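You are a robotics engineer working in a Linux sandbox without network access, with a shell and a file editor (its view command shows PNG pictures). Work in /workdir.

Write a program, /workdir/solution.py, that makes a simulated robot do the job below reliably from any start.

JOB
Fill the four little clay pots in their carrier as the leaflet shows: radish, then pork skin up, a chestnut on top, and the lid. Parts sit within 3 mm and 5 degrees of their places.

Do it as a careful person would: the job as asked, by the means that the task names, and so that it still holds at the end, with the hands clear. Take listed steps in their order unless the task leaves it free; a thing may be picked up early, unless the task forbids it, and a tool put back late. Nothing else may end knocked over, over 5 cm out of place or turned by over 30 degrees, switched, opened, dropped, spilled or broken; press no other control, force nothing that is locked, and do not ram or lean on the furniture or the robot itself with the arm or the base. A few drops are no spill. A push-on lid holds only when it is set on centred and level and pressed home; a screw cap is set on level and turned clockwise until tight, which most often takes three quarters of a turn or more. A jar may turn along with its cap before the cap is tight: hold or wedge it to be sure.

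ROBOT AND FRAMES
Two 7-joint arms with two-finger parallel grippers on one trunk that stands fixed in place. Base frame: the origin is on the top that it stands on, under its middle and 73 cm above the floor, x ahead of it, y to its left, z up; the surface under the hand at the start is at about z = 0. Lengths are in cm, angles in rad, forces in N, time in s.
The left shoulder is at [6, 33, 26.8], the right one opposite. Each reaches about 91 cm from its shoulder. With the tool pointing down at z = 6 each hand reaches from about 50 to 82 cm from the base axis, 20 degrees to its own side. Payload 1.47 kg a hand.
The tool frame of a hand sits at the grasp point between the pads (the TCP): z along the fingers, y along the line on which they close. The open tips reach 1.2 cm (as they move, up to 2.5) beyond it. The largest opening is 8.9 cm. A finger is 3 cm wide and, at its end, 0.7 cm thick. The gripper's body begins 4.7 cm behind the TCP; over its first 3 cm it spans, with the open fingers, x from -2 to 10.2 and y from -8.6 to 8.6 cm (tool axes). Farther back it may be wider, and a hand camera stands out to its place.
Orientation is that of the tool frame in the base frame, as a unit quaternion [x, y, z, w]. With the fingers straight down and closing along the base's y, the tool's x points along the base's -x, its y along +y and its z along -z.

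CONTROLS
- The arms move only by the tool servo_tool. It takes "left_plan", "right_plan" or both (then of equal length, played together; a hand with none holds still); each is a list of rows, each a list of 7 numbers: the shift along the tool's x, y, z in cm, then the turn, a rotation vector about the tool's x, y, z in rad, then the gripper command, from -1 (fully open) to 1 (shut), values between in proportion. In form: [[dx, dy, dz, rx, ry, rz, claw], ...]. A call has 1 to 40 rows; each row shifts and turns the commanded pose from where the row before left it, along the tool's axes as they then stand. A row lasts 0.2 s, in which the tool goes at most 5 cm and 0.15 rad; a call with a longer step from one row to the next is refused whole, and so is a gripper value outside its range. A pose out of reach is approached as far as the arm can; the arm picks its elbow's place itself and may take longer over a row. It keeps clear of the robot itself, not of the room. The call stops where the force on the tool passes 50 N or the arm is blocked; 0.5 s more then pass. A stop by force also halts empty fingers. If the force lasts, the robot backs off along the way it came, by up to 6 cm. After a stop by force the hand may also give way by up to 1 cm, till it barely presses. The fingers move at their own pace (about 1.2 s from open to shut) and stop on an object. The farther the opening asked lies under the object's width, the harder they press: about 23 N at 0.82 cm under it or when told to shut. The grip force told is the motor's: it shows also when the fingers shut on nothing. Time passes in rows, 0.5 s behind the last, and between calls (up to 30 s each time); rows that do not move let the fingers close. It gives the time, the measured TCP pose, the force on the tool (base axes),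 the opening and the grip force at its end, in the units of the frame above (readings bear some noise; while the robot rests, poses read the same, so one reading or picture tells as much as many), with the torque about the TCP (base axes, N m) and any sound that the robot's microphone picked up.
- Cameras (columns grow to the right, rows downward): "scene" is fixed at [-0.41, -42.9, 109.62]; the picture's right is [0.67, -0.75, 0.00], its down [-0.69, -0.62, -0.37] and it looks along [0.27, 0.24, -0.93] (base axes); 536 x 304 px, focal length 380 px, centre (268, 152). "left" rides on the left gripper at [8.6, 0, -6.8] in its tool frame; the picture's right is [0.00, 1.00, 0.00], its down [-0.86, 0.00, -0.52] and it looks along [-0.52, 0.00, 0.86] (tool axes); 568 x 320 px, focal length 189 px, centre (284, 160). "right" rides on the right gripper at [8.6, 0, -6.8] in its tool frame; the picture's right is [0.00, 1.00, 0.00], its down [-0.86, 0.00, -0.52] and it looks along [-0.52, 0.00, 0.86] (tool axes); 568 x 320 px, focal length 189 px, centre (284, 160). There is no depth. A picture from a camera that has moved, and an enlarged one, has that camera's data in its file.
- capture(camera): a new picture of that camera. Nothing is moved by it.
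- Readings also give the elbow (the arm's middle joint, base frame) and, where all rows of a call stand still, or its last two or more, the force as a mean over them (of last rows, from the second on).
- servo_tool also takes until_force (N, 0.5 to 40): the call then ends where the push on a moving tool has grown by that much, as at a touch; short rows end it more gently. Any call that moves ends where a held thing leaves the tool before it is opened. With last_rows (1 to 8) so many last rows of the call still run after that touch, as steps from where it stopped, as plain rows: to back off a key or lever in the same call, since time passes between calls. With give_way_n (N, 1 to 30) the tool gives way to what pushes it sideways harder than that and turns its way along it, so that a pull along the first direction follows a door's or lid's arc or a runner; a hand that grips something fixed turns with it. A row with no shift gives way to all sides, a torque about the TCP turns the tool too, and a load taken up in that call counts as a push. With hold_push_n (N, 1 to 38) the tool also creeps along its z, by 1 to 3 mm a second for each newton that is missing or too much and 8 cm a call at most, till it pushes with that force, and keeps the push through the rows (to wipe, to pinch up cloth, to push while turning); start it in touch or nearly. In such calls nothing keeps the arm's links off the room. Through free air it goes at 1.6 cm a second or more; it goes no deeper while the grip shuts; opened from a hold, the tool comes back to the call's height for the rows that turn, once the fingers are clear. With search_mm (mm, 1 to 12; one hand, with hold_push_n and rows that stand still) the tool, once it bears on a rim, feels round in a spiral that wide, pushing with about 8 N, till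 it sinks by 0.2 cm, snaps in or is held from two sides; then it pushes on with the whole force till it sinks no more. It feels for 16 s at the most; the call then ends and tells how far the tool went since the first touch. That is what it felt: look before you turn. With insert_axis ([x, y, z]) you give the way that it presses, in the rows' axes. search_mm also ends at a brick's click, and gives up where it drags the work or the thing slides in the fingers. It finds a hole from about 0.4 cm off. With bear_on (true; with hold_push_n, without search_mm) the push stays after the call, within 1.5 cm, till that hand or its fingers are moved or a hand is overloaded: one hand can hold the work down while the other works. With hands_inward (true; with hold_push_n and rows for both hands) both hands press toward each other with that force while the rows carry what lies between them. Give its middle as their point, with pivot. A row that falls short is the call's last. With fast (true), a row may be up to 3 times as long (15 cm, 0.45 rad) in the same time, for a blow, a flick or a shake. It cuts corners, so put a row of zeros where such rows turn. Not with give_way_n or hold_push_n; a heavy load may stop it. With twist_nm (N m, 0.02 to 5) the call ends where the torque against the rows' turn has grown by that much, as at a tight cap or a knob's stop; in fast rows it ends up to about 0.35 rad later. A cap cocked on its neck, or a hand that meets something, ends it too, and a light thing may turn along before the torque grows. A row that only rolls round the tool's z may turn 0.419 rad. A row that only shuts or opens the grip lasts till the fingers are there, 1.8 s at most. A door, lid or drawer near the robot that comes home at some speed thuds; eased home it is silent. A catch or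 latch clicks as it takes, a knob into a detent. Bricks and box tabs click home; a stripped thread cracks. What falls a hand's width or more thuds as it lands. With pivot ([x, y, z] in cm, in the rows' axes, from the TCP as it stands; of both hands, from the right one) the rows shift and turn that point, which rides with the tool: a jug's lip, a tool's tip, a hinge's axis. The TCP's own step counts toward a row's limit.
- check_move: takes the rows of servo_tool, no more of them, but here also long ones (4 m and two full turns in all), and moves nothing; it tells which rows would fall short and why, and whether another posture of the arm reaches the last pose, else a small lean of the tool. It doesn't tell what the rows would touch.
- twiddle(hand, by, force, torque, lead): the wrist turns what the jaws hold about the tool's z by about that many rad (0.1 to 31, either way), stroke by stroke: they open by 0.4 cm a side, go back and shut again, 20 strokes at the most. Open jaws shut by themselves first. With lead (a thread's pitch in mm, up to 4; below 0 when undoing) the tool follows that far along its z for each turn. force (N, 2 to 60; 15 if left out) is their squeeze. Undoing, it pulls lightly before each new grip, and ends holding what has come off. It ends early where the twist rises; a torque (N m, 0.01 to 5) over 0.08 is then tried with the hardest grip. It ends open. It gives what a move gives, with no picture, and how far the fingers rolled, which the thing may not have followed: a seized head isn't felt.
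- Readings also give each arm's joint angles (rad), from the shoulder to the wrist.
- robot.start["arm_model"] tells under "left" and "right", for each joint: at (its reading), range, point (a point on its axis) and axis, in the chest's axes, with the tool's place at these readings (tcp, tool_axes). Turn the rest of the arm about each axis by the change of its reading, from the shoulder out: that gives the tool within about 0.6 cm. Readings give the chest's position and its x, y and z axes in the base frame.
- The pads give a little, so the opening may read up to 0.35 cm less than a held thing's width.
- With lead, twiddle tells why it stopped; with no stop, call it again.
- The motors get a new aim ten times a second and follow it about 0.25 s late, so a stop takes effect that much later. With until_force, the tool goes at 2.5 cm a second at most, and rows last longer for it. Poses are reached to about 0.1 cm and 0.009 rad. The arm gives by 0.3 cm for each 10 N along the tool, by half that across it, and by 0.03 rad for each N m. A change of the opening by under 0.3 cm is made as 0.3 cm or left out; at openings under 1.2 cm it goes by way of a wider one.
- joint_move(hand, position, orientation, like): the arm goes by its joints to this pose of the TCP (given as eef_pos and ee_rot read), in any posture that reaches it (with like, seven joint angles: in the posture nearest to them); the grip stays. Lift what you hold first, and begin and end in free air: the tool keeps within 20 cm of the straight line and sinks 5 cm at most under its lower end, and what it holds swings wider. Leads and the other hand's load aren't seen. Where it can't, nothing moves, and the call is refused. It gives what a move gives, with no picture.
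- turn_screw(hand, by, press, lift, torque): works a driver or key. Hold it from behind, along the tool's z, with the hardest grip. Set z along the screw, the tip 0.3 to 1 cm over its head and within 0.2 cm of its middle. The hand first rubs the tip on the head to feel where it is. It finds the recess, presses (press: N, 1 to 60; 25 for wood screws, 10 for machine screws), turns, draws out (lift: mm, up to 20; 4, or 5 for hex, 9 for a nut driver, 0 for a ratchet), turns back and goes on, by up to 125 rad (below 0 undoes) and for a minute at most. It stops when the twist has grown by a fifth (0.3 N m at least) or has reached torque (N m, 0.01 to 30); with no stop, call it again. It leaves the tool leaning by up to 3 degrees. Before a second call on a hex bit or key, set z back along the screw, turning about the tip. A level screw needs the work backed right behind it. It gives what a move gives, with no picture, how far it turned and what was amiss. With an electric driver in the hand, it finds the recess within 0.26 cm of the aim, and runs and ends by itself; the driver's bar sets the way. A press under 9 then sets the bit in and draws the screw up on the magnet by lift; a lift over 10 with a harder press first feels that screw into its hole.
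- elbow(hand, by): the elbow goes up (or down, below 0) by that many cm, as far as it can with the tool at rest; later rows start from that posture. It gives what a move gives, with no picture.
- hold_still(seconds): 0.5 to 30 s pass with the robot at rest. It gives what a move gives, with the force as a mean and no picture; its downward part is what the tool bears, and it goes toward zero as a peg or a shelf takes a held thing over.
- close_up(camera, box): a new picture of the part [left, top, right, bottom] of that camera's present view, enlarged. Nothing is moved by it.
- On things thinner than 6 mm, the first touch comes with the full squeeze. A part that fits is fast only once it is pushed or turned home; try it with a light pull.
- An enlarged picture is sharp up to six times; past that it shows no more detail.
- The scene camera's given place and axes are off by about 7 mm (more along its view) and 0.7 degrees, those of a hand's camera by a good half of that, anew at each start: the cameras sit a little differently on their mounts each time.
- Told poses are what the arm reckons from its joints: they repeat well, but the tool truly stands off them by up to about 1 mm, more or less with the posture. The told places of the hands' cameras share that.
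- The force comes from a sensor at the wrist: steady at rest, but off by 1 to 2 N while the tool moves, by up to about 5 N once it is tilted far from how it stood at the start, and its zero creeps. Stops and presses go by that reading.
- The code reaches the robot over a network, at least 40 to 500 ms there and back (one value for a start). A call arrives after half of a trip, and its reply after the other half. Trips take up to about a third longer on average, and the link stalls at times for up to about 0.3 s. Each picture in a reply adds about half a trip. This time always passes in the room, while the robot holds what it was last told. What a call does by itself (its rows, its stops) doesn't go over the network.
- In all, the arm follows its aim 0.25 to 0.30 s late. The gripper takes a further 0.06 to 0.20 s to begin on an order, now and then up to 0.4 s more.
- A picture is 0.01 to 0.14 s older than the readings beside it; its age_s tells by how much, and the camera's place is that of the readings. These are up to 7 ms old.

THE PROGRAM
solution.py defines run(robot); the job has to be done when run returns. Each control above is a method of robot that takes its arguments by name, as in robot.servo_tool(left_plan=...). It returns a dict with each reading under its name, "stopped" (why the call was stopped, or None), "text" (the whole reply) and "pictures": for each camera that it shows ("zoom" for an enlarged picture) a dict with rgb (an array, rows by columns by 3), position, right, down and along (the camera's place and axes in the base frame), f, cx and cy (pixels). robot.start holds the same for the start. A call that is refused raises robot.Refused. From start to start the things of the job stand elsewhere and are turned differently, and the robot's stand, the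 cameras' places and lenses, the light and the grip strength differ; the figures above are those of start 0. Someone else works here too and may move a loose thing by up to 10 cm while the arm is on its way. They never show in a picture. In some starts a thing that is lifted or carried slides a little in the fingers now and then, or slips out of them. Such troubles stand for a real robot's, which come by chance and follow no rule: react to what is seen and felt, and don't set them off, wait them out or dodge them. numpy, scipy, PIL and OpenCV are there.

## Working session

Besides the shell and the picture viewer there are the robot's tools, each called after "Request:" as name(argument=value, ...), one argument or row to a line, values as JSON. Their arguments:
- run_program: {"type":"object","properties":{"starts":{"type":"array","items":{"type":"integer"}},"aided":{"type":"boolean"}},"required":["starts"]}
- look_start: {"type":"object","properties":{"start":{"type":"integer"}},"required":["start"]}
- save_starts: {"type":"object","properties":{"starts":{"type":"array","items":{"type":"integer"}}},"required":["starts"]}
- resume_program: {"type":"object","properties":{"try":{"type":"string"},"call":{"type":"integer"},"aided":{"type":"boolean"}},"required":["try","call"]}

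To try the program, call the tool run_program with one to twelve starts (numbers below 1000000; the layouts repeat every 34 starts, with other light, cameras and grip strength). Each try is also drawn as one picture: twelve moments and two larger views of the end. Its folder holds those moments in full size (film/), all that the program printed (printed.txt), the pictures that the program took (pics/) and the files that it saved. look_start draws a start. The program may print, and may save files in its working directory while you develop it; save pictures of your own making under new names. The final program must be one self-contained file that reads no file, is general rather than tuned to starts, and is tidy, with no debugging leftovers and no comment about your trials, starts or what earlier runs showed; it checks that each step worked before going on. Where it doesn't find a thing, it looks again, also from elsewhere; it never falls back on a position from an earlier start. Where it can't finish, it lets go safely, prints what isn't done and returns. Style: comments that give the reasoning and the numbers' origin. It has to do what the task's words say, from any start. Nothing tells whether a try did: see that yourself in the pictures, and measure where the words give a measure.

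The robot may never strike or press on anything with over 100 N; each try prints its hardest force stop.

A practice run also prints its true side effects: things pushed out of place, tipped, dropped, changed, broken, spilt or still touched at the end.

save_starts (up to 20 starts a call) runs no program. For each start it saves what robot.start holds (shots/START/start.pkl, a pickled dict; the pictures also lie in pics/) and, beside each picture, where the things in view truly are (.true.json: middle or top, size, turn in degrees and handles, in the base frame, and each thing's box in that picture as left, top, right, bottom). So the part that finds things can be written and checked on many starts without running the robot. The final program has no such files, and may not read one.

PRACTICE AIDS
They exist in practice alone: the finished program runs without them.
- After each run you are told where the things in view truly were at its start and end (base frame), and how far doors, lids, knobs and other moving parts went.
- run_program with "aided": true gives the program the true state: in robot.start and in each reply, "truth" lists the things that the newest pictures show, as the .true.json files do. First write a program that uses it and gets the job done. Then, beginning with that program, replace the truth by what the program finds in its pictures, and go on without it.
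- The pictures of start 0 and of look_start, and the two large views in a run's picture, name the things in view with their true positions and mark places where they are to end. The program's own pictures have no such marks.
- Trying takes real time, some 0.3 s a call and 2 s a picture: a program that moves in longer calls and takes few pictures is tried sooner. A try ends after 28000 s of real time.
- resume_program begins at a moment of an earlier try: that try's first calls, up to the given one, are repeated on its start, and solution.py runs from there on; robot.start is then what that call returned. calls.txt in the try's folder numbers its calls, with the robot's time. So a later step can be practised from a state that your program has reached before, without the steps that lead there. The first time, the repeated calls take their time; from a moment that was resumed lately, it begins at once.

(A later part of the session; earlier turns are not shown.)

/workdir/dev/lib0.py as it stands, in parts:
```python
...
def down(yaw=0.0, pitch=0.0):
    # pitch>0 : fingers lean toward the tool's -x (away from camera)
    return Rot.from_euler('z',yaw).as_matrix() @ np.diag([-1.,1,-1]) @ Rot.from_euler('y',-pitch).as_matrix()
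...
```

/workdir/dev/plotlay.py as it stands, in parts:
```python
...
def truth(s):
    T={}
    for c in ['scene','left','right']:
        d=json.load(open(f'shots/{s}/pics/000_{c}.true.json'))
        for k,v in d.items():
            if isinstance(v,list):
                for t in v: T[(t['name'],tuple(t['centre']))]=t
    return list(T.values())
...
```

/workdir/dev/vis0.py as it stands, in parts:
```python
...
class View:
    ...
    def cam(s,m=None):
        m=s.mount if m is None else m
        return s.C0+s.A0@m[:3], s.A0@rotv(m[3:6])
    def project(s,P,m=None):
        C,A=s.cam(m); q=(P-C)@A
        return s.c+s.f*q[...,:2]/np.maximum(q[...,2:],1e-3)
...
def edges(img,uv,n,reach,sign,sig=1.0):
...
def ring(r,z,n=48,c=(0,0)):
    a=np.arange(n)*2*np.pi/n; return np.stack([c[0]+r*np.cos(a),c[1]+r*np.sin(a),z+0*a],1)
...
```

```bash
cd /workdir; python3 -c "
import pickle,numpy as np
for s in range(34):
    d=pickle.load(open(f'shots/{s}/start.pkl','rb'))
    o=[]
    for h,y in (('left',33),('right',-33)):
        p=d[h+'_eef_pos'];j=np.array(d[h+'_joint angles']);az=np.arctan2(p[1]-y,p[0]-6)
        rel=j[6]+np.pi if h=='left' else np.pi-j[6]
        o.append('%s j3 %.2f j5 %.2f rel %.2f vs %.2f q %s'%(np.round(p),j[2],j[4],rel,(-az)%(2*np.pi),'' if d[h+'_ee_rot']==[0,1,0,0] else d[h+'_ee_rot']))
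    if s in (0,1,5,7,13) or s>16: print(s,*o)
"; sed -n 120,240p dev/layouts.txt | grep -E "lid|pot" | cut -c17-100 | sed 's/,1.9|/|/g;s/,3.1|/|/g;s/{.*//' | paste - - | head -20
```

```text
0 [39. -6. 31.] j3 0.10 j5 -0.01 rel 0.87 vs 0.87 q  [  7. -73.  27.] j3 -0.06 j5 -0.02 rel 1.54 vs 1.55 q 
1 [50.  2. 34.] j3 0.41 j5 -0.10 rel 0.67 vs 0.61 q [0.001, 1.0, 0.0, -0.001] [ 46. -45.  24.] j3 0.89 j5 0.27 rel 0.52 vs 0.29 q [0.0, 1.0, 0.001, 0.0]
5 [46. -6. 25.] j3 0.09 j5 -0.03 rel 0.79 vs 0.77 q [0.001, 1.0, 0.0, 0.001] [  7. -73.  32.] j3 -0.01 j5 -0.00 rel 1.55 vs 1.55 q 
7 [44. 31. 29.] j3 -0.34 j5 -0.13 rel 0.17 vs 0.06 q  [ 44. -14.  28.] j3 -0.89 j5 -0.25 rel 5.62 vs 5.83 q [0.001, 1.0, 0.0, 0.0]
13 [46. -0. 34.] j3 0.28 j5 -0.04 rel 0.72 vs 0.69 q [0.0, 1.0, 0.001, -0.001] [ 40. -35.  29.] j3 0.68 j5 0.38 rel 0.43 vs 0.06 q 
17 [46. -3. 34.] j3 0.05 j5 -0.01 rel 0.74 vs 0.73 q  [  7. -73.  28.] j3 0.01 j5 0.00 rel 1.55 vs 1.55 q [0.001, 1.0, -0.001, 0.0]
18 [51. -3. 27.] j3 0.27 j5 -0.10 rel 0.74 vs 0.68 q  [ 31. -48.  33.] j3 0.25 j5 0.16 rel 0.71 vs 0.53 q [0.001, 1.0, 0.0, 0.0]
19 [39. -3. 30.] j3 0.08 j5 -0.00 rel 0.83 vs 0.83 q  [ 39. -51.  34.] j3 0.52 j5 0.20 rel 0.68 vs 0.49 q [0.0, 1.0, 0.0, -0.001]
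20 [38. -8. 33.] j3 0.07 j5 -0.01 rel 0.90 vs 0.90 q [0.001, 1.0, 0.0, 0.0] [ 19. -71.  31.] j3 -0.01 j5 -0.00 rel 1.25 vs 1.25 q 
21 [54. -2. 25.] j3 0.37 j5 -0.16 rel 0.72 vs 0.63 q  [ 50. -44.  32.] j3 0.94 j5 0.12 rel 0.34 vs 0.24 q [0.0, 1.0, -0.001, -0.001]
22 [46. -4. 22.] j3 0.18 j5 -0.05 rel 0.79 vs 0.75 q  [ 42. -48.  27.] j3 0.67 j5 0.24 rel 0.61 vs 0.40 q 
23 [39.  5. 29.] j3 0.00 j5 0.00 rel 0.70 vs 0.70 q [0.0, 1.0, -0.001, 0.0] [ 46. -45.  34.] j3 0.74 j5 0.21 rel 0.48 vs 0.29 q [0.0, 1.0, 0.0, 0.001]
24 [53.  1. 27.] j3 0.45 j5 -0.15 rel 0.70 vs 0.60 q [-0.002, 1.0, -0.001, 0.0] [ 21. -70.  25.] j3 -0.03 j5 -0.01 rel 1.17 vs 1.17 q 
25 [46. -0. 28.] j3 0.23 j5 -0.04 rel 0.72 vs 0.69 q  [ 42. -43.  32.] j3 0.63 j5 0.26 rel 0.53 vs 0.28 q 
26 [46. -3. 35.] j3 0.20 j5 -0.04 rel 0.76 vs 0.73 q [0.0, 1.0, 0.001, 0.0] [ 37. -43.  35.] j3 0.42 j5 0.22 rel 0.56 vs 0.32 q [-0.001, 1.0, 0.0, 0.0]
27 [46.  8. 25.] j3 0.07 j5 0.00 rel 0.56 vs 0.56 q  [ 43. -38.  26.] j3 0.73 j5 0.33 rel 0.43 vs 0.14 q [-0.001, 1.0, 0.0, -0.001]
28 [39. -3. 30.] j3 0.09 j5 -0.00 rel 0.83 vs 0.83 q  [  7. -73.  35.] j3 -0.14 j5 -0.04 rel 1.52 vs 1.55 q 
29 [46. -0. 26.] j3 0.23 j5 -0.04 rel 0.72 vs 0.69 q [0.0, 1.0, 0.0, -0.001] [ 34. -53.  35.] j3 0.19 j5 0.08 rel 0.70 vs 0.62 q [0.001, 1.0, 0.0, 0.0]
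30 [52. 11. 26.] j3 0.41 j5 -0.05 rel 0.49 vs 0.46 q  [ 39. -25.  33.] j3 -0.73 j5 -0.46 rel 5.57 vs 6.05 q 
31 [39. -4. 31.] j3 0.09 j5 -0.01 rel 0.86 vs 0.85 q  [  7. -73.  25.] j3 -0.01 j5 -0.00 rel 1.55 vs 1.55 q 
32 [49.  5. 34.] j3 0.34 j5 -0.04 rel 0.61 vs 0.58 q  [ 41. -46.  25.] j3 0.68 j5 0.29 rel 0.60 vs 0.35 q [-0.002, 1.0, -0.001, 0.001]
33 [39.  4. 32.] j3 0.14 j5 0.02 rel 0.70 vs 0.72 q [-0.001, 1.0, 0.0, 0.0] [ 45. -39.  29.] j3 0.76 j5 0.29 rel 0.41 vs 0.15 q [-0.001, 1.0, -0.001, 0.001]
 lid (18.5,-39.4|-86) (21.3,-50.1|11) (30,-38.5|-87) 	 pot (20.5,-2.1|-1) (36.5,-1.1|6) (33.9,11.8|-12) 
 lid (24.2,-39.3|-90) (17.8,-50.7|-82) (34.2,-39|-97) 	 pot (15.6,-2.1|-8) (31.7,14.6|32) (28.8,-0.6|26) 
 lid (21,-28.7|-101) (18.2,-39.3|-93) (31.9,-28.8|-78) 	 pot (23,7.3|4) (15.9,19.7|-25) (34.5,8.5|6) 
 lid (21.8,-38.9|-104) (14.1,-68.1|-94) (34.1,-45.3|66) 	 pot (22,-1|-21) (7.8,10.1|94) (36.9,1.5|10) 
 lid (25.8,-28|-90) (19.2,-39.4|-48) (35,-40.8|152) 	 pot (25.6,10.4|1) (12.9,20|39) (37.3,8.5|4) 
 lid (18.2,-28.2|-80) (20,-39.7|-101) (30.7,-28.3|-95) 	 pot (53.9,22.2|-95) (32.3,10.4|3) (31.2,22.4|34) 
 lid (19.1,-28.4|-75) (33.9,-61.1|-98) (32.4,-36.2|-111) 	 pot (18.5,7.8|5) (16.7,23|-164) (33.4,8|2) 
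 lid (16.6,-27.4|91) (61.8,-39.7|51) (27.9,-32.2|-69) 	 pot (21.3,8.6|-7) (36.3,11.8|-3) (31.2,25|-128) 
 lid (24.9,-28.6|-75) (20.9,-42|-95) (38.7,-32.4|-85) 	 pot (36.4,7.6|3) (27.8,24|11) 
 lid (17.7,-36.8|-103) (17.7,-68.5|147) 	 pot (15.3,-1.5|-10) (10.3,10.9|77) (31.5,0.7|0) (29.8,14.5|-48) 
 lid (3,-44.3|155) (33,-32.2|-104) 	 pot (13.5,12.6|-6) (17.4,24.2|-88) (29.5,13.3|-5) (31.8,27.2|-2) 
 lid (17.9,-36.8|-79) (16.2,-66.3|-158) (31.5,-33.4|-88) 	 pot (18.5,6.1|-2) (11.5,18.7|-35) (31.9,2.5|1) 
 lid (19.8,-39.1|-88) (16.2,-52.5|-67) (33.1,-39.4|-91) 	 pot (15.5,13.5|-103) (32.3,-1.3|0) (29.4,13.5|-1) 
 lid (23.2,-30.6|-59) (57.7,-40.2|-83) (35.7,-22.2|-86) 	 pot (23.8,14.1|-20) (36.9,13.3|0) (36.8,27.1|106) 
 lid (21.4,-38.3|-82) (32.9,-51.1|-97) (36.1,-38.7|-93) 	 pot (13.8,16.2|19) (36.6,-1|7) (37.4,13.7|7) 
 lid (26.9,-27.8|-89) (30.3,-41.1|-11) (39.7,-27.6|-90) 	 pot (25,8.1|14) (11.1,19.9|64) (37.8,9.4|-3) 
 lid (18.8,-26.9|-96) (18.3,-40|-153) (35.2,-29.1|-88) 	 pot (25.3,8.5|-10) (37.2,10|-1) (33.4,25.1|155) 
```

```bash
cd /workdir; cat shots/0/pics/000_left.true.json | head -c 900; echo; cat runs/014_start1/pics/005_zoom.json; python3 - <<'E'
import pickle
log=pickle.load(open('/workdir/runs/008_start0/views.pkl','rb'))
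print([(l[0][0],l[1]) for l in log])
log=pickle.load(open('/workdir/runs/012_start0/views.pkl','rb'))
print([(l[0][0],l[1]) for l in log])
E
```

```text
{"time_s": 0.0, "things": [{"name": "bamboo carrier", "centre": [30.2, -19.1, 1.0], "size": [21.2, 21.2, 2.0], "yaw": -93.0, "tilt": 0, "foot_top_z": [0.0, 2.0], "box": [121, 0, 270, 115]}, {"name": "little clay pot", "centre": [18.1, 0.3, 3.1], "size": [9.4, 7.9, 6.2], "yaw": -44.0, "tilt": 0, "foot_top_z": [0.0, 6.2]}, {"name": "radish round", "centre": [48.0, 13.3, 1.3], "size": [4.2, 4.2, 1.5], "yaw": -90.0, "tilt": 0, "foot_top_z": [0.5, 2.0], "box": [364, 136, 386, 156]}, {"name": "braised pork square", "centre": [49.0, -22.6, 1.8], "size": [3.4, 3.4, 2.6], "yaw": -86.0, "tilt": 0, "foot_top_z": [0.5, 3.1], "box": [193, 141, 215, 160]}, {"name": "glazed chestnut", "centre": [26.3, -60.3, 1.4], "size": [2.9, 2.8, 1.9], "yaw": -95.0, "tilt": 6, "foot_top_z": [0.2, 2.6]}, {"name": "little clay lid", "centre": [27.1, -36.8, 1.9], "size": [8.0, 8.0, 3.7], "yaw": -88.0, "tilt": 0, "foot_
{"position": [28.17, -18.17, 36.82], "right": [-1.0, 0.0058, -0.0032], "down": [0.0033, 0.8582, 0.5133], "along": [0.0058, 0.5133, -0.8582], "f": 437.4, "cx": 284.0, "cy": 296.8, "age_s": 0.111}[('l', 'wide'), ('l', 'wide'), ('l', 'carrier'), ('l', 'wide'), ('l', 'carrier'), ('l', 'wide'), ('l', 'carrier'), ('l', 'wide'), ('l', 'pot'), ('l', 'pot'), ('l', 'pot'), ('l', 'radish'), ('l', 'pot'), ('l', 'radish'), ('l', 'wide'), ('l', 'radish'), ('l', 'radish'), ('l', 'wide'), ('r', 'wide'), ('r', 'wide'), ('r', 'carrier'), ('r', 'wide'), ('r', 'carrier'), ('r', 'wide'), ('r', 'carrier'), ('r', 'wide'), ('r', 'lid'), ('r', 'lid'), ('r', 'pork'), ('r', 'pork'), ('r', 'wide'), ('r', 'pork'), ('r', 'lid'), ('r', 'pork'), ('r', 'wide')]
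[('r', 'check'), ('r', 'pork'), ('r', 'pork'), ('r', 'pork'), ('r', 'pork'), ('r', 'pork'), ('r', 'check'), ('r', 'nut'), ('r', 'nut'), ('r', 'nut'), ('r', 'nut'), ('r', 'check'), ('r', 'lid'), ('r', 'lid'), ('r', 'lid'), ('r', 'lid'), ('r', 'lid'), ('r', 'check')]
```

```bash
cd /workdir; cat > dev/col.py <<'E'
import sys; sys.path.insert(0,'dev')
from vis0 import *
from plotlay import truth
import collections
D=collections.defaultdict(list)
for s in range(34):
    st=pickle.load(open(f'shots/{s}/start.pkl','rb')); T=truth(s)
    for h in ('left','right'):
        v=View(st['pictures'][h],np.zeros(6)); F=np.dstack([v.red,v.blue,v.log[...,1]])
        C,A=v.cam()
        # table reference: mode of the chroma over the near table
        g=np.stack(np.meshgrid(np.arange(12,44,.5),np.arange(-70,50,.5),[0.]),-1).reshape(-1,3)
        uv=v.project(g); ok=(uv>0).all(1)&(uv<[567,200]).all(1)&((g-C)@A[:,2]>1)
        if ok.sum()<800: continue
        f=F[uv[ok,1].astype(int),uv[ok,0].astype(int)]; ref=np.median(f,0); D['ref'].append(ref)
        for t in T:
            c=np.array(t['centre']); n=t['name']
            c[2]={'glazed chestnut':1.6,'radish round':2,'braised pork square':2.6,'little clay lid':1.3,'little clay pot':3.5,'bamboo carrier':2}.get(n,0)
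            r={'glazed chestnut':.5,'radish round':1,'braised pork square':.8,'little clay lid':2.5,'little clay pot':2.5,'bamboo carrier':1.5}.get(n)
            if r is None: continue
            P=np.vstack([ring(r*k,c[2],8,c) for k in (.3,.7,1)]); uv=v.project(P)
            if not ((uv>0).all() and (uv<[567,200]).all() and (c-C)@A[:,2]>1): continue
            D[n].append(np.median(F[uv[:,1].astype(int),uv[:,0].astype(int)],0)-ref)
            if n in('radish round','braised pork square','glazed chestnut'):
                d=np.array([3.0,0,0]) if n=='glazed chestnut' else np.array([0,3.4,0])
                P=ring(.3,.5,8,c-d*(1 if n!='glazed chestnut' else -1)); uv=v.project(P)
                if (uv>0).all() and (uv<[567,200]).all(): D['tray'].append(np.median(F[uv[:,1].astype(int),uv[:,0].astype(int)],0)-ref)
        c=np.array([t['centre'] for t in T if t['name']=='radish round'][0])
np.set_printoptions(precision=2,suppress=True,linewidth=200)
for n,v in D.items():
    v=np.array(v); print('%-20s'%n,len(v),*[np.percentile(v[:,k],[2,10,50,90,98]) for k in range(3)])
E
python3 dev/col.py
```

```text
ref                  68 [-0.11 -0.1  -0.07 -0.03 -0.01] [-0.64 -0.59 -0.48 -0.42 -0.39] [4.38 4.57 4.76 4.97 5.09]
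bamboo carrier       28 [-0.14 -0.13 -0.11 -0.08 -0.07] [-0.12 -0.11 -0.04  0.01  0.02] [-0.08 -0.01  0.12  0.38  0.43]
radish round         134 [-0.    0.01  0.02  0.05  0.07] [0.26 0.29 0.33 0.39 0.44] [-0.03  0.2   0.45  0.53  0.6 ]
tray                 387 [0.02 0.03 0.07 0.48 0.63] [-0.31  0.09  0.87  0.96  1.01] [-1.06 -0.67 -0.28  0.01  0.3 ]
braised pork square  174 [0.26 0.31 0.54 0.61 0.64] [-0.34 -0.29 -0.12  0.16  0.22] [-1.1  -0.96 -0.67 -0.01  0.06]
little clay lid      70 [0.36 0.37 0.43 0.46 0.47] [-0.19 -0.16 -0.08  0.01  0.02] [-0.83 -0.72 -0.56 -0.32 -0.19]
little clay pot      33 [0.31 0.32 0.38 0.47 0.5 ] [-0.43 -0.35  0.15  0.34  0.38] [-1.72 -1.53 -1.09 -0.88 -0.8 ]
glazed chestnut      81 [-0.2  -0.17 -0.08 -0.04 -0.01] [-0.61 -0.53 -0.32 -0.1   0.1 ] [-0.3  -0.13  0.07  0.29  0.41]
```

```bash
cd /workdir; python3 - <<'E'
import numpy as np
from scipy.spatial import ConvexHull
V=np.load('dev/nut.npy')
i=np.arange(1500)+.5; z=1-2*i/1500; ph=i*2.39996; D=np.stack([np.sqrt(1-z*z)*np.cos(ph),np.sqrt(1-z*z)*np.sin(ph),z],1)
h=(D@V.T).max(1); keep=list(range(len(V)))
while len(keep)>44:
    e=[((h-(D@V[[k for k in keep if k!=j]].T).max(1))**2).sum() for j in keep]; keep.pop(int(np.argmin(e)))
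W=V[keep]; r=h-(D@W.T).max(1); print(r.mean(),r.max())
for it in range(200):
    s=D@W.T; k=s.argmax(1); r=h-s.max(1)
    for j in range(len(W)):
        m=k==j; W[j]+=0.3*np.linalg.solve(D[m].T@D[m]+np.eye(3)*.3,r[m]@D[m])
r=h-(D@W.T).max(1); print(r.std(),abs(r).max())
H=ConvexHull(W); c=W.mean(0); vol=np.array([abs(np.linalg.det(W[s]-c)) for s in H.simplices]); com=(vol[:,None]*(W[H.simplices].sum(1)+c)/4).sum(0)/vol.sum(); print('com',com)
W=W[np.argsort(W[:,2])]; print(np.round(W*100).astype(int).tolist())
# stable faces
for s,eq in zip(H.simplices,H.equations):
    pass
from scipy.spatial import ConvexHull
H=ConvexHull(V)
for s,eq in zip(H.simplices,H.equations):
    d=-(eq[:3]@com+eq[3]); q=com+d*eq[:3]; b=np.linalg.lstsq(np.r_[V[s].T,np.ones((1,3))],np.r_[q,1],rcond=None)[0]
    if (b>0).all(): print('stable n',eq[:3].round(2),'h',d.round(2),b.round(2))
E
```

```text
0.005254202220762751 0.08915557085429349
0.009777915666798215 0.055003997579170516
com [-0.18844219  0.02639059  0.94357675]
[[23, 57, 0], [-68, 50, 3], [30, -59, 6], [-47, -80, 8], [-18, 139, 22], [14, 131, 22], [-70, 124, 28], [91, -57, 30], [-122, -60, 30], [-153, 8, 34], [-125, 89, 35], [103, 62, 42], [133, -15, 54], [-82, -117, 56], [-12, -133, 58], [127, -41, 61], [135, 26, 64], [22, 139, 65], [-159, 30, 74], [-130, -97, 87], [117, 54, 92], [-48, -141, 94], [-152, -40, 101], [-91, -126, 104], [110, -72, 108], [44, 128, 110], [92, -88, 119], [23, -131, 120], [119, -35, 123], [-114, 101, 125], [-135, 54, 134], [-4, 135, 135], [-43, -132, 146], [-98, 104, 147], [-38, 121, 161], [93, -3, 167], [-81, -98, 168], [-118, 0, 173], [66, -50, 173], [59, 43, 178], [-51, -90, 180], [-97, 14, 192], [-58, 65, 194], [-34, -20, 204]]
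stable n [-0.32 -0.23  0.92] h 1.13 [0.15 0.12 0.74]
stable n [0.3  0.95 0.05] h 1.39 [0.57 0.32 0.11]
stable n [-0.7   0.24  0.68] h 1.22 [0.36 0.25 0.38]
stable n [-0.09 -0.98  0.19] h 1.43 [0.13 0.53 0.34]
stable n [-0.28 -0.94  0.2 ] h 1.43 [0.5  0.28 0.22]
stable n [-0.95  0.16 -0.25] h 1.43 [0.1  0.29 0.61]
stable n [-0.85 -0.37 -0.37] h 1.35 [0.43 0.32 0.24]
stable n [-0.88  0.44  0.15] h 1.32 [0.26 0.47 0.28]
stable n [ 0.17 -0.33  0.93] h 1.05 [0.46 0.19 0.34]
stable n [-0.78 -0.3   0.54] h 1.21 [0.17 0.54 0.28]
stable n [-0.91 -0.33 -0.25] h 1.36 [0.08 0.5  0.41]
stable n [-0.04 -0.06 -1.  ] h 0.92 [0.65 0.14 0.2 ]
stable n [ 0.49 -0.8  -0.35] h 1.24 [0.11 0.46 0.43]
stable n [ 0.58 -0.8   0.15] h 1.39 [0.27 0.55 0.18]
stable n [-0.32  0.54  0.77] h 1.23 [0.84 0.1  0.06]
stable n [0.67 0.32 0.67] h 1.2 [0.07 0.92 0.01]
stable n [0.65 0.44 0.62] h 1.19 [0.02 0.28 0.71]
stable n [-0.88  0.08  0.47] h 1.24 [0.18 0.6  0.22]
stable n [-0.99 -0.13 -0.06] h 1.35 [0.51 0.25 0.24]
stable n [ 0.63  0.73 -0.26] h 1.34 [0.42 0.13 0.44]
stable n [ 0.67  0.72 -0.19] h 1.34 [0.4  0.07 0.53]
stable n [-0.31  0.95  0.08] h 1.26 [0.33 0.31 0.36]
stable n [0.16 0.08 0.98] h 1.02 [0.72 0.04 0.24]
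stable n [0.12 0.12 0.99] h 1.01 [0.72 0.06 0.22]
```

```bash
cd /workdir; cat > dev/t2.py <<'E'
import sys; sys.path.insert(0,'dev')
from vis0 import *
a=pickle.load(open('runs/008_start0/views.pkl','rb')); b=pickle.load(open('runs/012_start0/views.pkl','rb'))
ims=[a[i][2]['rgb'] for i in (8,9,11,26,28,29)]+[b[i][2]['rgb'] for i in (1,3,6,8,11,12,14,15,17)]
ims=[cv2.resize(i[...,::-1],(378,213),interpolation=cv2.INTER_AREA) for i in ims]
cv2.imwrite('dev/img/t.png',np.vstack([np.hstack(ims[i:i+3]) for i in range(0,len(ims),3)]))
E
python3 dev/t2.py
```

```text
(no output)
```

View /workdir/dev/img/t.png

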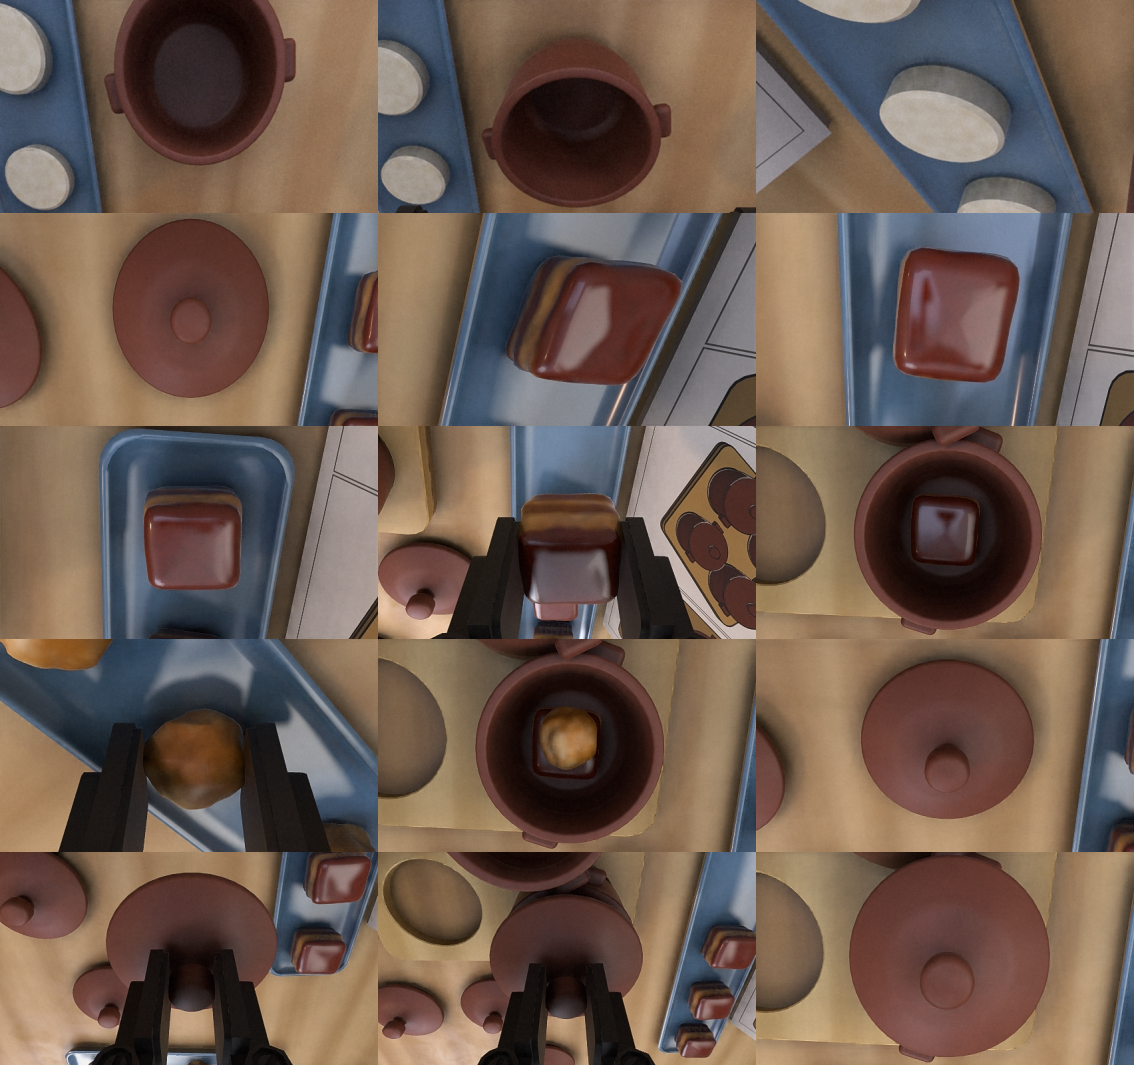

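```bash
mkdir -p /workdir/dev/src; cd /workdir/dev/src; cat > a_shapes.py <<'E'
"""Fill four clay pots in their carrier as the leaflet shows.

The order is the leaflet's: the pots into the recesses with their ears in line,
then radish, pork (skin up, square to the carrier), chestnuts and lids.

Only the hand cameras are used.  A wide picture says roughly where things are;
the known shape of a thing is then fitted to its outline in enlarged pictures:
before it is picked up, while it is held, and after it has been set down.
Lengths are in cm, angles in rad, poses are 4 x 4 matrices in the base frame.
"""
import itertools
from dataclasses import dataclass

import cv2
import numpy as np
from scipy.ndimage import gaussian_filter1d
from scipy.optimize import least_squares
from scipy.spatial.transform import Rotation

PI = np.pi


class Setback(Exception):
    """A step did not work out; the scene is looked at afresh and the step tried again."""


# ---------------------------------------------------------------- geometry

def turn(vector):
    return Rotation.from_rotvec(vector).as_matrix()


def turn_vector(R):
    return Rotation.from_matrix(R).as_rotvec()


def about_z(angle):
    c, s = np.cos(angle), np.sin(angle)
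    return np.array([[c, -s, 0], [s, c, 0], [0, 0, 1]])


def pose(place=(0, 0, 0), R=np.eye(3)):
    T = np.eye(4)
    T[:3, :3], T[:3, 3] = R, place
    return T


def apply(T, points):
    return np.asarray(points) @ T[:3, :3].T + T[:3, 3]


def inverse(T):
    return pose(-T[:3, :3].T @ T[:3, 3], T[:3, :3].T)


def raised(T, height):
    return pose((0, 0, height)) @ T


def wrap(angle, period=2 * PI):
    return (angle + period / 2) % period - period / 2


def yaw_of(T):
    """The turn about the vertical that is left when the tilt is taken out."""
    return np.arctan2(T[1, 0] - T[0, 1], T[0, 0] + T[1, 1])


def tilt_of(T):
    return np.arccos(np.clip(T[2, 2], -1, 1))


def norm(vectors):
    return np.linalg.norm(vectors, axis=-1)


def apart(A, B):
    """Level distance between two poses."""
    return norm(A[:2, 3] - B[:2, 3])


def grid(*axes):
    return np.stack(np.meshgrid(*axes, indexing="ij"), -1).reshape(-1, len(axes)).astype(float)


def ring(radius, z, count=48):
    a = np.arange(count) * 2 * PI / count
    return np.stack([radius * np.cos(a), radius * np.sin(a), np.full(count, float(z))], 1)


def lathe(*profile):
    return np.vstack([ring(radius, z) for radius, z in profile])


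def square(half, corner, z):
    """A level square with rounded corners."""
    arc = ring(corner, z, 24)[:7] + [half - corner, half - corner, 0]
    return np.vstack([arc @ about_z(k * PI / 2).T for k in range(4)])


# ---------------------------------------------------------------- the things

@dataclass(eq=False)
class Kind:
    """A shape, with its origin under its middle, and the way to hold it.

    Sizes were measured in enlarged pictures and by the width of the jaws.
    """
    name: str
    colour: str
    solids: list            # convex bodies, the main one first
    marks: list = ()        # edges that show inside the outline
    period: float = 0       # it looks the same after this turn; 0 for a round thing
    seat: float = 0         # height of its foot when in place
    grips: tuple = ()       # yaws of the hand against the thing; none for a round thing
    touch: float = 0        # height above its foot at which the pads take it
    depth: float = 0        # how far beyond the TCP that point lies on the pads
    width: float = 0        # the jaws' reading when it is held
    opening: float = 0      # the openings asked: to go round it, to hold it, to let it go
    squeeze: float = 0
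    release: float = 0

    def __post_init__(self):
        self.points = np.vstack(self.solids)
        self.height = self.points[:, 2].max()
        self.radius = norm(self.solids[0][:, :2]).max()
        self.middle = np.array([0, 0, self.solids[0][:, 2].max() / 2])


# The recesses lie 10.4 apart, 3.7 in radius and 1 deep, in a board 21.2 square and 2 thick.
RECESSES = grid((5.2, -5.2), (5.2, -5.2), (0,))
CARRIER = Kind("carrier", "bamboo", [square(10.6, 1.2, 2.0)],
               [ring(3.7, 2.0) + place for place in RECESSES], period=PI / 2)

# The ears span 9.4, more than the jaws open: the pads stay 45 degrees or more away from them.
POT = Kind("pot", "clay",
           [lathe((3.1, 0), (3.6, 0.9), (3.85, 2.2), (3.95, 6.05), (3.85, 6.2)),
            grid((3.7, 4.7), (-0.85, 0.85), (4.5, 5.3)),
            grid((-3.7, -4.7), (-0.85, 0.85), (4.5, 5.3))],
           [ring(3.55, 6.2)], period=PI, seat=1.0,
           grips=np.radians([0, 180, 20, 200, -20, 160, 40, 220, -40, 140]),
           touch=5.6, depth=0, width=7.87, opening=8.9, squeeze=0, release=8.9)

# Food is held 0.3 under its width, which the motor tells as 5 to 7 N.
RADISH = Kind("radish", "white", [lathe((1.95, 0), (2.1, 0.15), (2.1, 1.35), (1.95, 1.5))],
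              seat=1.6, touch=1.15, depth=2.0, width=4.19, opening=5.4, squeeze=3.9, release=4.6)

PORK = Kind("pork", "skin",
            [np.vstack([square(1.5, 0.4, 0), square(1.68, 0.5, 0.3),
                        square(1.68, 0.5, 2.25), square(1.45, 0.4, 2.6)])],
            period=PI / 2, seat=3.1, grips=np.radians([0, 90, 180, 270]),
            touch=1.5, depth=1.9, width=3.27, opening=4.4, squeeze=3.0, release=3.8)

# The hull of a chestnut lying on its flat side with its tip along x, in tenths of a mm.
# Its width has a minimum at each grip listed, so the jaws do not turn it as they close.
CHESTNUT = Kind("chestnut", "gold", [np.array([
    [23, 57, 0], [-68, 50, 3], [30, -59, 6], [-47, -80, 8], [-18, 139, 22], [14, 131, 22],
    [-70, 124, 28], [91, -57, 30], [-122, -60, 30], [-153, 8, 34], [-125, 89, 35], [103, 62, 42],
    [133, -15, 54], [-82, -117, 56], [-12, -133, 58], [127, -41, 61], [135, 26, 64],
    [22, 139, 65], [-159, 30, 74], [-130, -97, 87], [117, 54, 92], [-48, -141, 94],
    [-152, -40, 101], [-91, -126, 104], [110, -72, 108], [44, 128, 110], [92, -88, 119],
    [23, -131, 120], [119, -35, 123], [-114, 101, 125], [-135, 54, 134], [-4, 135, 135],
    [-43, -132, 146], [-98, 104, 147], [-38, 121, 161], [93, -3, 167], [-81, -98, 168],
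    [-118, 0, 173], [66, -50, 173], [59, 43, 178], [-51, -90, 180], [-97, 14, 192],
    [-58, 65, 194], [-34, -20, 204]]) / 100],
    period=2 * PI, seat=5.7, grips=np.radians([-43, 137]),
    touch=1.0, depth=2.1, width=2.85, opening=3.8, squeeze=2.55, release=3.5)

# The lid's plug, 0.6 tall, has about 1 mm of play in the pot's bore.  It is held by its knob.
LID = Kind("lid", "clay",
           [lathe((3.4, 0), (4.0, 0.62), (4.02, 0.9), (3.0, 1.45), (1.0, 2.0)),
            lathe((0.6, 2.5), (0.95, 2.9), (0.95, 3.45), (0.7, 3.7))],
           seat=6.6, touch=3.2, depth=1.6, width=1.88, opening=3.6, squeeze=0, release=3.2)

STEPS = [POT, RADISH, PORK, CHESTNUT, LID]


@dataclass(eq=False)
class Thing:
    kind: Kind
    T: np.ndarray
    score: float = 0        # how well it matched the pictures, 0 to 1

    @property
    def middle(self):
        return apply(self.T, self.kind.middle)


def hand_bodies(width):
    """The hand as convex bodies in the tool frame: pads, their backs, links, housing, camera."""
    tip = np.interp(width, (0, 3, 4.2, 5.8, 8, 8.9), (2.45, 2.5, 2.39, 2.2, 1.58, 1.25))
    y = width / 2
    finger = [grid((-1.55, 1.55), (y, y + 0.7), (tip - 4.1, tip)),
              grid((-0.9, 0.9), (y, y + 1.35), (tip - 4.1, tip - 0.85)),
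              np.vstack([grid((-1.55, 1.55), (y, y + 1.6), (tip - 4.0,)),
                         grid((-1.55, 1.55), (2.5, min(y + 5, 8.6)), (tip - 7.4, -8))])]
    return finger + [body * (1, -1, 1) for body in finger] + [
        grid((-2.2, 3.9), (-5.3, 5.3), (-15, -4.7)),
        grid((3.9, 11.3), (-2.2, 2.2), (-11, -6.3)),
        grid((-5.9, -2.2), (-3, 3), (-13, -8)),
        grid((-5, 5), (-5, 5), (-32, -15))]
E
cat > b_vision.py <<'E'


# ---------------------------------------------------------------- pictures

def ramp(values, zero, one):
    return np.clip((values - zero) / (one - zero), 0, 1)


def sample(image, pixels):
    """Interpolated values of an image at an array of (column, row) pairs."""
    flat = pixels.reshape(-1, 2).astype(np.float32)
    padded = np.resize(flat, (len(flat) // 1024 + 1, 1024, 2))   # remap takes small sides only
    values = cv2.remap(image, padded, None, cv2.INTER_LINEAR, borderMode=cv2.BORDER_REPLICATE)
    tail = image.shape[2:]
    return values.reshape((-1,) + tail)[:len(flat)].reshape(pixels.shape[:-1] + tail)


def tones(rgb):
    """Redness, blueness and lightness as log ratios: a colour cast only shifts them."""
    r, g, b = np.moveaxis(np.log(rgb.astype(np.float32) + 6), -1, 0)
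    return np.stack([r + b - 2 * g, b - r, g], -1)


class View:
    """A picture with its camera.  `mount` corrects the camera's told place and axes."""

    def __init__(self, picture, mount, wood, hand=()):
        rgb = np.asarray(picture["rgb"])
        self.size = np.array(rgb.shape[1::-1])
        self.focal = picture["f"]
        self.centre = np.array([picture["cx"], picture["cy"]]) - 0.5
        axes = np.stack([picture["right"], picture["down"], picture["along"]], 1)
        self.told = pose(picture["position"], Rotation.from_matrix(axes).as_matrix())
        self.set_mount(mount)
        self.roots = np.sqrt(rgb.astype(np.float32))     # evens out the grain of light and dark
        self.tones = cv2.GaussianBlur(tones(rgb), (0, 0), 0.8) - np.float32(wood)
        self.colours = self.classify()
        self.free = np.ones(rgb.shape[:2], np.float32)   # 0 where the hand hides the scene
        for body in hand:
            self.paint(self.free, body, 0.1)

    def classify(self):
        """Likelihood maps.  Against the wood of the top, (red, blue, light) are about:
        clay (0.4, 0, -0.6), skin (0.55, -0.1, -0.7), radish (0, 0.33, 0.45),
        chestnut (-0.1, -0.35, 0), bamboo (-0.11, 0, 0.1), tray (0.05, 0.9, -0.3)."""
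        red, blue, light = np.moveaxis(self.tones, -1, 0)
        pale = ramp(blue, 0.1, 0.22) * ramp(blue, 0.7, 0.55) * ramp(red, 0.28, 0.16)
        return {"clay": ramp(red, 0.14, 0.28),
                "skin": ramp(red, 0.08, 0.25) * ramp(blue, 0.7, 0.5),
                "white": pale * ramp(light, -0.6, -0.1),
                "gold": ramp(red, 0.22, 0.08) * ramp(blue, 0.2, -0.15),
                "bamboo": ramp(red, 0.0, -0.12) * ramp(blue, 0.25, 0.1),
                "tray": ramp(blue, 0.5, 0.7)}

    def set_mount(self, mount):
        self.camera = self.told @ pose(mount[:3], turn(mount[3:]))

    def local(self, points):
        return (points - self.camera[:3, 3]) @ self.camera[:3, :3]

    def project(self, points):
        q = self.local(points)
        return self.centre + self.focal * q[..., :2] / np.maximum(q[..., 2:], 0.05)

    def scale(self, points):
        """Pixels to the cm at these points."""
        return self.focal / np.maximum(self.local(points)[..., 2], 0.05)

    def sees(self, pixels, free=None):
        inside = ((pixels > 2) & (pixels < self.size - 3)).all(-1)
        return inside & (sample(self.free if free is None else free, pixels) > 0.9)

    def paint(self, mask, body, margin=0.0):
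        """Clears the mask where a convex body shows."""
        body = body[self.local(body)[:, 2] > 0.5]
        if len(body) >= 3:
            hull = cv2.convexHull(np.clip(self.project(body), -2e4, 2e4).astype(np.int32))
            cv2.fillConvexPoly(mask, hull, 0)
            edge = min(margin * self.scale(body.mean(0)), 20)
            cv2.polylines(mask, [hull], True, 0, int(2 * edge) + 2)

    def free_of(self, others, thing):
        """The mask of where a thing is hidden neither by the hand nor by nearer things."""
        mask, eye = self.free.copy(), self.camera[:3, 3]
        for other in others:
            holds_it = other.kind is POT and norm((other.middle - thing.middle)[:2]) < 2.5
            if other is thing or other.kind is CARRIER:
                continue
            if holds_it and thing.kind is not LID:
                bore = np.ones_like(mask)
                self.paint(bore, apply(other.T, np.vstack([ring(3.5, 6.2), ring(3.5, 7.5)])))
                mask *= 1 - bore
            elif thing.kind is POT and norm((other.middle - thing.middle)[:2]) < 2.5 \
                    and other.kind is not LID:
                continue
            elif thing.kind is CARRIER or norm(other.middle - eye) < norm(thing.middle - eye):
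                for solid in other.kind.solids:
                    self.paint(mask, apply(other.T, solid), 0.1)
        return mask


# ---------------------------------------------------------------- rough matching

COMPASS = ring(1, 0, 12)[:, :2]
# Shadows change the lightness far more than the hue, so lightness counts for little.
TONE_WEIGHTS = np.float32([1.0, 0.8, 0.3])


def match(kind, R, places, view, free=None):
    """For each place: how well the shape, turned by R, fits a patch of its own colour
    with a rim of another (0 to 1), and which share of its outline is in sight."""
    body = kind.solids[0]
    body = body[::4] if len(body) > 60 else body
    pixels = view.project(places[:, None] + body @ R.T)
    corners = np.take_along_axis(pixels, (pixels @ COMPASS.T).argmax(1)[..., None], 1)
    rim = np.concatenate([corners, (corners + np.roll(corners, 1, 1)) / 2], 1)
    middle = rim.mean(1, keepdims=True)
    out = rim - middle
    gap = np.maximum(1.6, 0.3 * view.scale(places))[:, None, None]
    step = gap * out / (norm(out)[..., None] + 1e-6)
    inner, outer = rim - step, rim + step
    seen = view.sees(inner, free) & view.sees(outer, free)
    colour = view.colours[kind.colour]
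    change = norm((sample(view.tones, inner) - sample(view.tones, outer)) * TONE_WEIGHTS)
    own = (sample(colour, inner) + sample(colour, middle + 0.45 * out)) / 2
    value = own * (1 - np.exp(-(change / 0.22) ** 2))
    return (value * seen).sum(1) / np.maximum(seen.sum(1), 1), seen.mean(1)


def match_views(kind, R, places, views, masks=None):
    """`match` over several views, each weighted by how much of the thing it shows."""
    total, weight = np.zeros(len(places)), np.zeros(len(places))
    for view, free in zip(views, masks or [None] * len(views)):
        value, seen = match(kind, R, places, view, free)
        share = seen * (seen > 0.3)
        total, weight = total + value * share, weight + share
    return total / np.maximum(weight, 0.6), weight


def best_placing(views, probes, candidates):
    """The (x, y, yaw) at which probe points show what they should.
    A probe is (points, function from a view to an image, weight)."""
    c, s = np.cos(candidates[:, 2:]), np.sin(candidates[:, 2:])
    total = np.zeros(len(candidates))
    for points, image_of, weight in probes:
        x, y, z = points.T
        world = np.stack([candidates[:, :1] + c * x - s * y, candidates[:, 1:2] + s * x + c * y,
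                          z + 0 * c], -1).astype(np.float32)
        values, count = 0, 0
        for view in views:
            pixels = view.project(world)
            seen = view.sees(pixels)
            values = values + (sample(image_of(view), pixels) * seen).sum(1)
            count = count + seen.sum(1)
        # What is out of sight counts against a candidate.
        enough = np.maximum(count, 0.7 * len(points))
        total += weight * (values + (weight < 0) * (enough - count)) / enough
    return candidates[total.argmax()], total.max()


# ---------------------------------------------------------------- fine fitting

def outline(kind, T, view, free, spacing=0.35):
    """Points of the shape (own frame) on its visible edges, and their outward pixel normals."""
    bodies = list(kind.solids) + list(kind.marks)
    shown = [view.project(apply(T, body)).astype(np.float32) for body in bodies]
    hulls = [cv2.convexHull(pixels, returnPoints=False)[:, 0] for pixels in shown]
    scale = view.scale(apply(T, kind.middle))
    found = []
    for i, (body, pixels, a) in enumerate(zip(bodies, shown, hulls)):
        b = np.roll(a, -1)
        sides = pixels[b] - pixels[a]
        ends = np.r_[0, np.cumsum(norm(sides))]
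        count = int(np.clip(ends[-1] / scale / spacing, 24, 96))
        at = (np.arange(count) + 0.5) * ends[-1] / count
        k = np.clip(np.searchsorted(ends, at) - 1, 0, len(a) - 1)
        share = ((at - ends[k]) / np.maximum(norm(sides[k]), 1e-6))[:, None]
        spots = pixels[a[k]] + share * sides[k]
        normals = sides[k][:, ::-1] * (1, -1) / np.maximum(norm(sides[k]), 1e-6)[:, None]
        normals *= np.sign(np.sum(normals * (spots - spots.mean(0))))
        keep = view.sees(spots, free)
        for j in range(len(kind.solids)):
            if i != j and i < len(kind.solids) and not (kind is LID and i == 1):
                other = shown[j][hulls[j]]
                keep &= [cv2.pointPolygonTest(other, (float(u), float(v)), True) < -0.05 * scale
                         for u, v in spots]
        points = body[a[k]] + share * (body[b[k]] - body[a[k]])
        found.append((points[keep], normals[keep], np.full(keep.sum(), i)))
    return [np.concatenate(column) for column in zip(*found)]


def find_edges(view, colour, pixels, normals, reach):
    """Along each normal, the offset in pixels of the likeliest edge, and whether there is one."""
    steps = np.arange(-np.ceil(reach) - 4, np.ceil(reach) + 4.1, 1.0 if reach > 8 else 0.5)
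    pitch = steps[1] - steps[0]
    lines = pixels[:, None] + steps[:, None] * normals[:, None]
    across = normals[:, None, ::-1] * (1, -1)
    profile = np.mean([sample(view.roots, lines + k * across) for k in (-2, -1, 0, 1, 2)], 0)
    slope = norm(gaussian_filter1d(profile, 1 / pitch, axis=1, order=1, mode="nearest")) / pitch
    # An edge with the thing's colour inside and another outside beats a shadow's edge.
    own = view.colours[colour]
    shift = 3 * normals[:, None]
    value = np.sqrt(slope) * (0.6 + sample(own, lines - shift) * (1 - sample(own, lines + shift)))
    peak = (slope >= np.roll(slope, 1, 1)) & (slope >= np.roll(slope, -1, 1)) & (slope > 0.08)
    value *= peak * (abs(steps) <= reach) * (1 - 0.3 * (steps / reach) ** 2)
    k = np.clip(value.argmax(1), 1, len(steps) - 2)
    rows = np.arange(len(k))
    a, b, c = slope[rows, k - 1], slope[rows, k], slope[rows, k + 1]
    between = np.clip(0.5 * (a - c) / np.minimum(a - 2 * b + c, -1e-9), -0.5, 0.5)
    return steps[k] + pitch * between, value[rows, k] > 0


def fit(thing, views, masks, freedom, reaches=(0.5, 0.3, 0.2, 0.12, 0.1), axes=np.eye(3)):
    """Moves a shape till its outline lies on the pictures' edges.

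    `freedom` holds the expected errors of the first guess: three shifts and three turns
    along `axes`.  The score is the share of the outline that ends within 0.6 mm of an edge.
    """
    kind, centre = thing.kind, thing.middle

    def moved(x):
        R = turn(axes @ x[3:])
        return pose(centre - R @ centre + axes @ x[:3], R) @ thing.T

    x, freedom, score = np.zeros(6), np.asarray(freedom, float), 0.0
    for reach in reaches:
        T = moved(x)
        nudged = [moved(x + 1e-3 * e) for e in np.eye(6)]
        slopes, gaps, tolerances, total = [], [], [], 0
        for view, free in zip(views, masks):
            points, normals, _ = outline(kind, T, view, free)
            if len(points) == 0:
                continue
            scale, pixels = view.scale(apply(T, kind.middle)), view.project(apply(T, points))
            offsets, ok = find_edges(view, kind.colour, pixels, normals, max(reach * scale, 2))
            slope = [np.sum((view.project(apply(N, points)) - pixels) * normals, 1) for N in nudged]
            slopes.append(np.stack(slope, 1)[ok] / scale / 1e-3)
            gaps.append(offsets[ok] / scale)
            tolerances.append(np.full(ok.sum(), max(0.06, 0.8 / scale)))
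            total += len(points)
        if total < 12:
            return Thing(kind, T, 0.0)
        J, gap, step = np.vstack(slopes), np.concatenate(gaps), np.zeros(6)
        for width in (reach, reach / 2, reach / 4, reach / 4):
            # Neighbouring edge points err together, so each counts as good to 0.1 only.
            weight = 1 / (1 + ((gap - J @ step) / width) ** 2) / 0.1 ** 2
            step = np.linalg.solve((J.T * weight) @ J + np.diag(freedom ** -2),
                                   (J.T * weight) @ gap - x / freedom ** 2)
        x = x + step
        miss = (gap - J @ step) / np.concatenate(tolerances)
        score = np.exp(-miss ** 2).sum() / max(total, 30)
    return Thing(kind, moved(x), score)


ON_A_SURFACE = (1, 1, 0.15, 0.004, 0.004, 0.3)
ANY_WAY = (1, 1, 1, 0.1, 0.1, 0.3)


def spun(thing, angle):
    """The same thing turned about its own upright axis."""
    return Thing(thing.kind, thing.T @ pose(R=about_z(angle)))


def locate(guess, views, masks, spread=2.0):
    """The pose of a thing that lies within `spread` of a guess, at any yaw."""
    kind = guess.kind
    steps = np.linspace(-spread, spread, 17)
    places = guess.T[:3, 3] + grid(steps, steps, (0,))
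    turns = np.arange(0, kind.period, PI / 12) if kind.period else [0]
    tried = [spun(guess, a).T[:3, :3] for a in (turns if kind is PORK else [0])]
    values = np.array([match_views(kind, R, places, views, masks)[0] for R in tried])
    i, j = np.unravel_index(values.argmax(), values.shape)
    if values[i, j] < 0.15:
        return Thing(kind, guess.T, 0.0)
    thing = fit(Thing(kind, pose(places[j], tried[i])), views, masks, ON_A_SURFACE)
    if kind in (POT, CHESTNUT):
        thing = max((fit(spun(thing, a), views, masks, ON_A_SURFACE, (0.4, 0.2, 0.1))
                     for a in turns), key=lambda t: t.score)
    return fit(thing, views, masks, ON_A_SURFACE, (0.2, 0.12, 0.1))


def fit_mount(views, carrier):
    """The camera's error on its mount, from pictures of the empty carrier taken all round.
    Gives the mount, the carrier's pose and the share of hole edges that agree with both."""
    def unpack(x):
        for view in views:
            view.set_mount(x[:6])
        return pose((x[6], x[7], 0), about_z(x[8]))

    x = np.r_[np.zeros(6), carrier.T[:2, 3], yaw_of(carrier.T)]
    # The mount is said to be off by about 4 mm and 0.4 degrees.
    prior = np.array([0.5, 0.5, 0.5, 0.008, 0.008, 0.008])
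    starts = []
    for view in views:      # each picture finds the holes by itself, wherever the mount puts them
        view.set_mount(x[:6])
        near = grid(*[np.arange(-2, 2.1, 0.2) + at for at in x[6:8]], x[8] + np.arange(-3, 4) / 50)
        (cx, cy, yaw), _ = best_placing([view], carrier_probes([False] * 4), near)
        rough = Thing(CARRIER, pose((cx, cy, 0), about_z(yaw)))
        starts.append(fit(rough, [view], [view.free], (1, 1, 1, 0.01, 0.01, 0.1)).T)
    for reach in (0.15, 0.1, 0.1):
        marks = []
        for view, T in zip(views, starts):
            points, normals, part = outline(CARRIER, T, view, view.free)
            pixels = view.project(apply(T, points))
            scale = view.scale(T[:3, 3])
            offsets, ok = find_edges(view, "bamboo", pixels, normals, max(reach * scale, 2))
            ok &= part > 0
            marks.append((points[ok], normals[ok], (pixels + offsets[:, None] * normals)[ok], scale))

        def misses(x):
            T = unpack(x)
            return np.concatenate(
                [np.sum((view.project(apply(T, points)) - found) * normals, 1) / scale
                 for view, (points, normals, found, scale) in zip(views, marks)]
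                + [0.03 * x[:6] / prior])

        x = least_squares(misses, x, loss="soft_l1", f_scale=0.03).x
        starts = [unpack(x)] * len(views)
    return x[:6], starts[0], np.mean(abs(misses(x)) < 0.06)


def carrier_probes(filled):
    """Bamboo inside its edge and none outside; a dark rim in each empty recess, else a pot."""
    def colour(name):
        return lambda view: view.colours[name]

    def light(view):
        return np.clip(view.tones[..., 2], -0.7, 0.6) + 0.7

    def border(half):
        side = grid((half,), np.linspace(-8, 8, 5), (2,))
        return np.vstack([side @ about_z(k * PI / 2).T for k in range(4)])

    def rings(radius, z, wanted):
        return [ring(radius, z, 8) + place for place, f in zip(RECESSES, filled) if f == wanted]

    probes = [(border(9.9), colour("bamboo"), 1), (border(11.4), colour("bamboo"), -1)]
    if any(filled):
        probes.append((np.vstack(rings(3.6, 7.2, True)), colour("clay"), 0.5 * sum(filled)))
    if not all(filled):
        weight = 0.5 * (4 - sum(filled))
        probes += [(np.vstack(rings(4.1, 2, False)), light, weight),
                   (np.vstack(rings(3.3, 2, False)), light, -weight)]
    return probes


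# The leaflet stands behind the trays: 41.5 wide, leaning back by 30 degrees, 26.4 high.
LEAFLET_HALF, LEAFLET_TOP, LEAFLET_RUN = 20.75, 26.4, 0.565


def leaflet_probes():
    """White margin just inside its foot and lower sides, none just outside them."""
    def frame(inset):
        z = np.array([1.5, 3, 4.5])
        foot = grid((0,), np.linspace(-19, 19, 14), (0,))
        foot += (inset * 0.5, 0, inset * 0.87) if inset > 0 else (inset, 0, 0)
        sides = [np.stack([LEAFLET_RUN * z, 0 * z + s * (LEAFLET_HALF - inset), z], 1)
                 for s in (1, -1)]
        return foot, np.vstack(sides)

    def paper(view):
        return view.colours["white"]

    return [(points, paper, np.sign(inset)) for inset in (0.7, -0.9) for points in frame(inset)]
E
```

```text
(no output)
```

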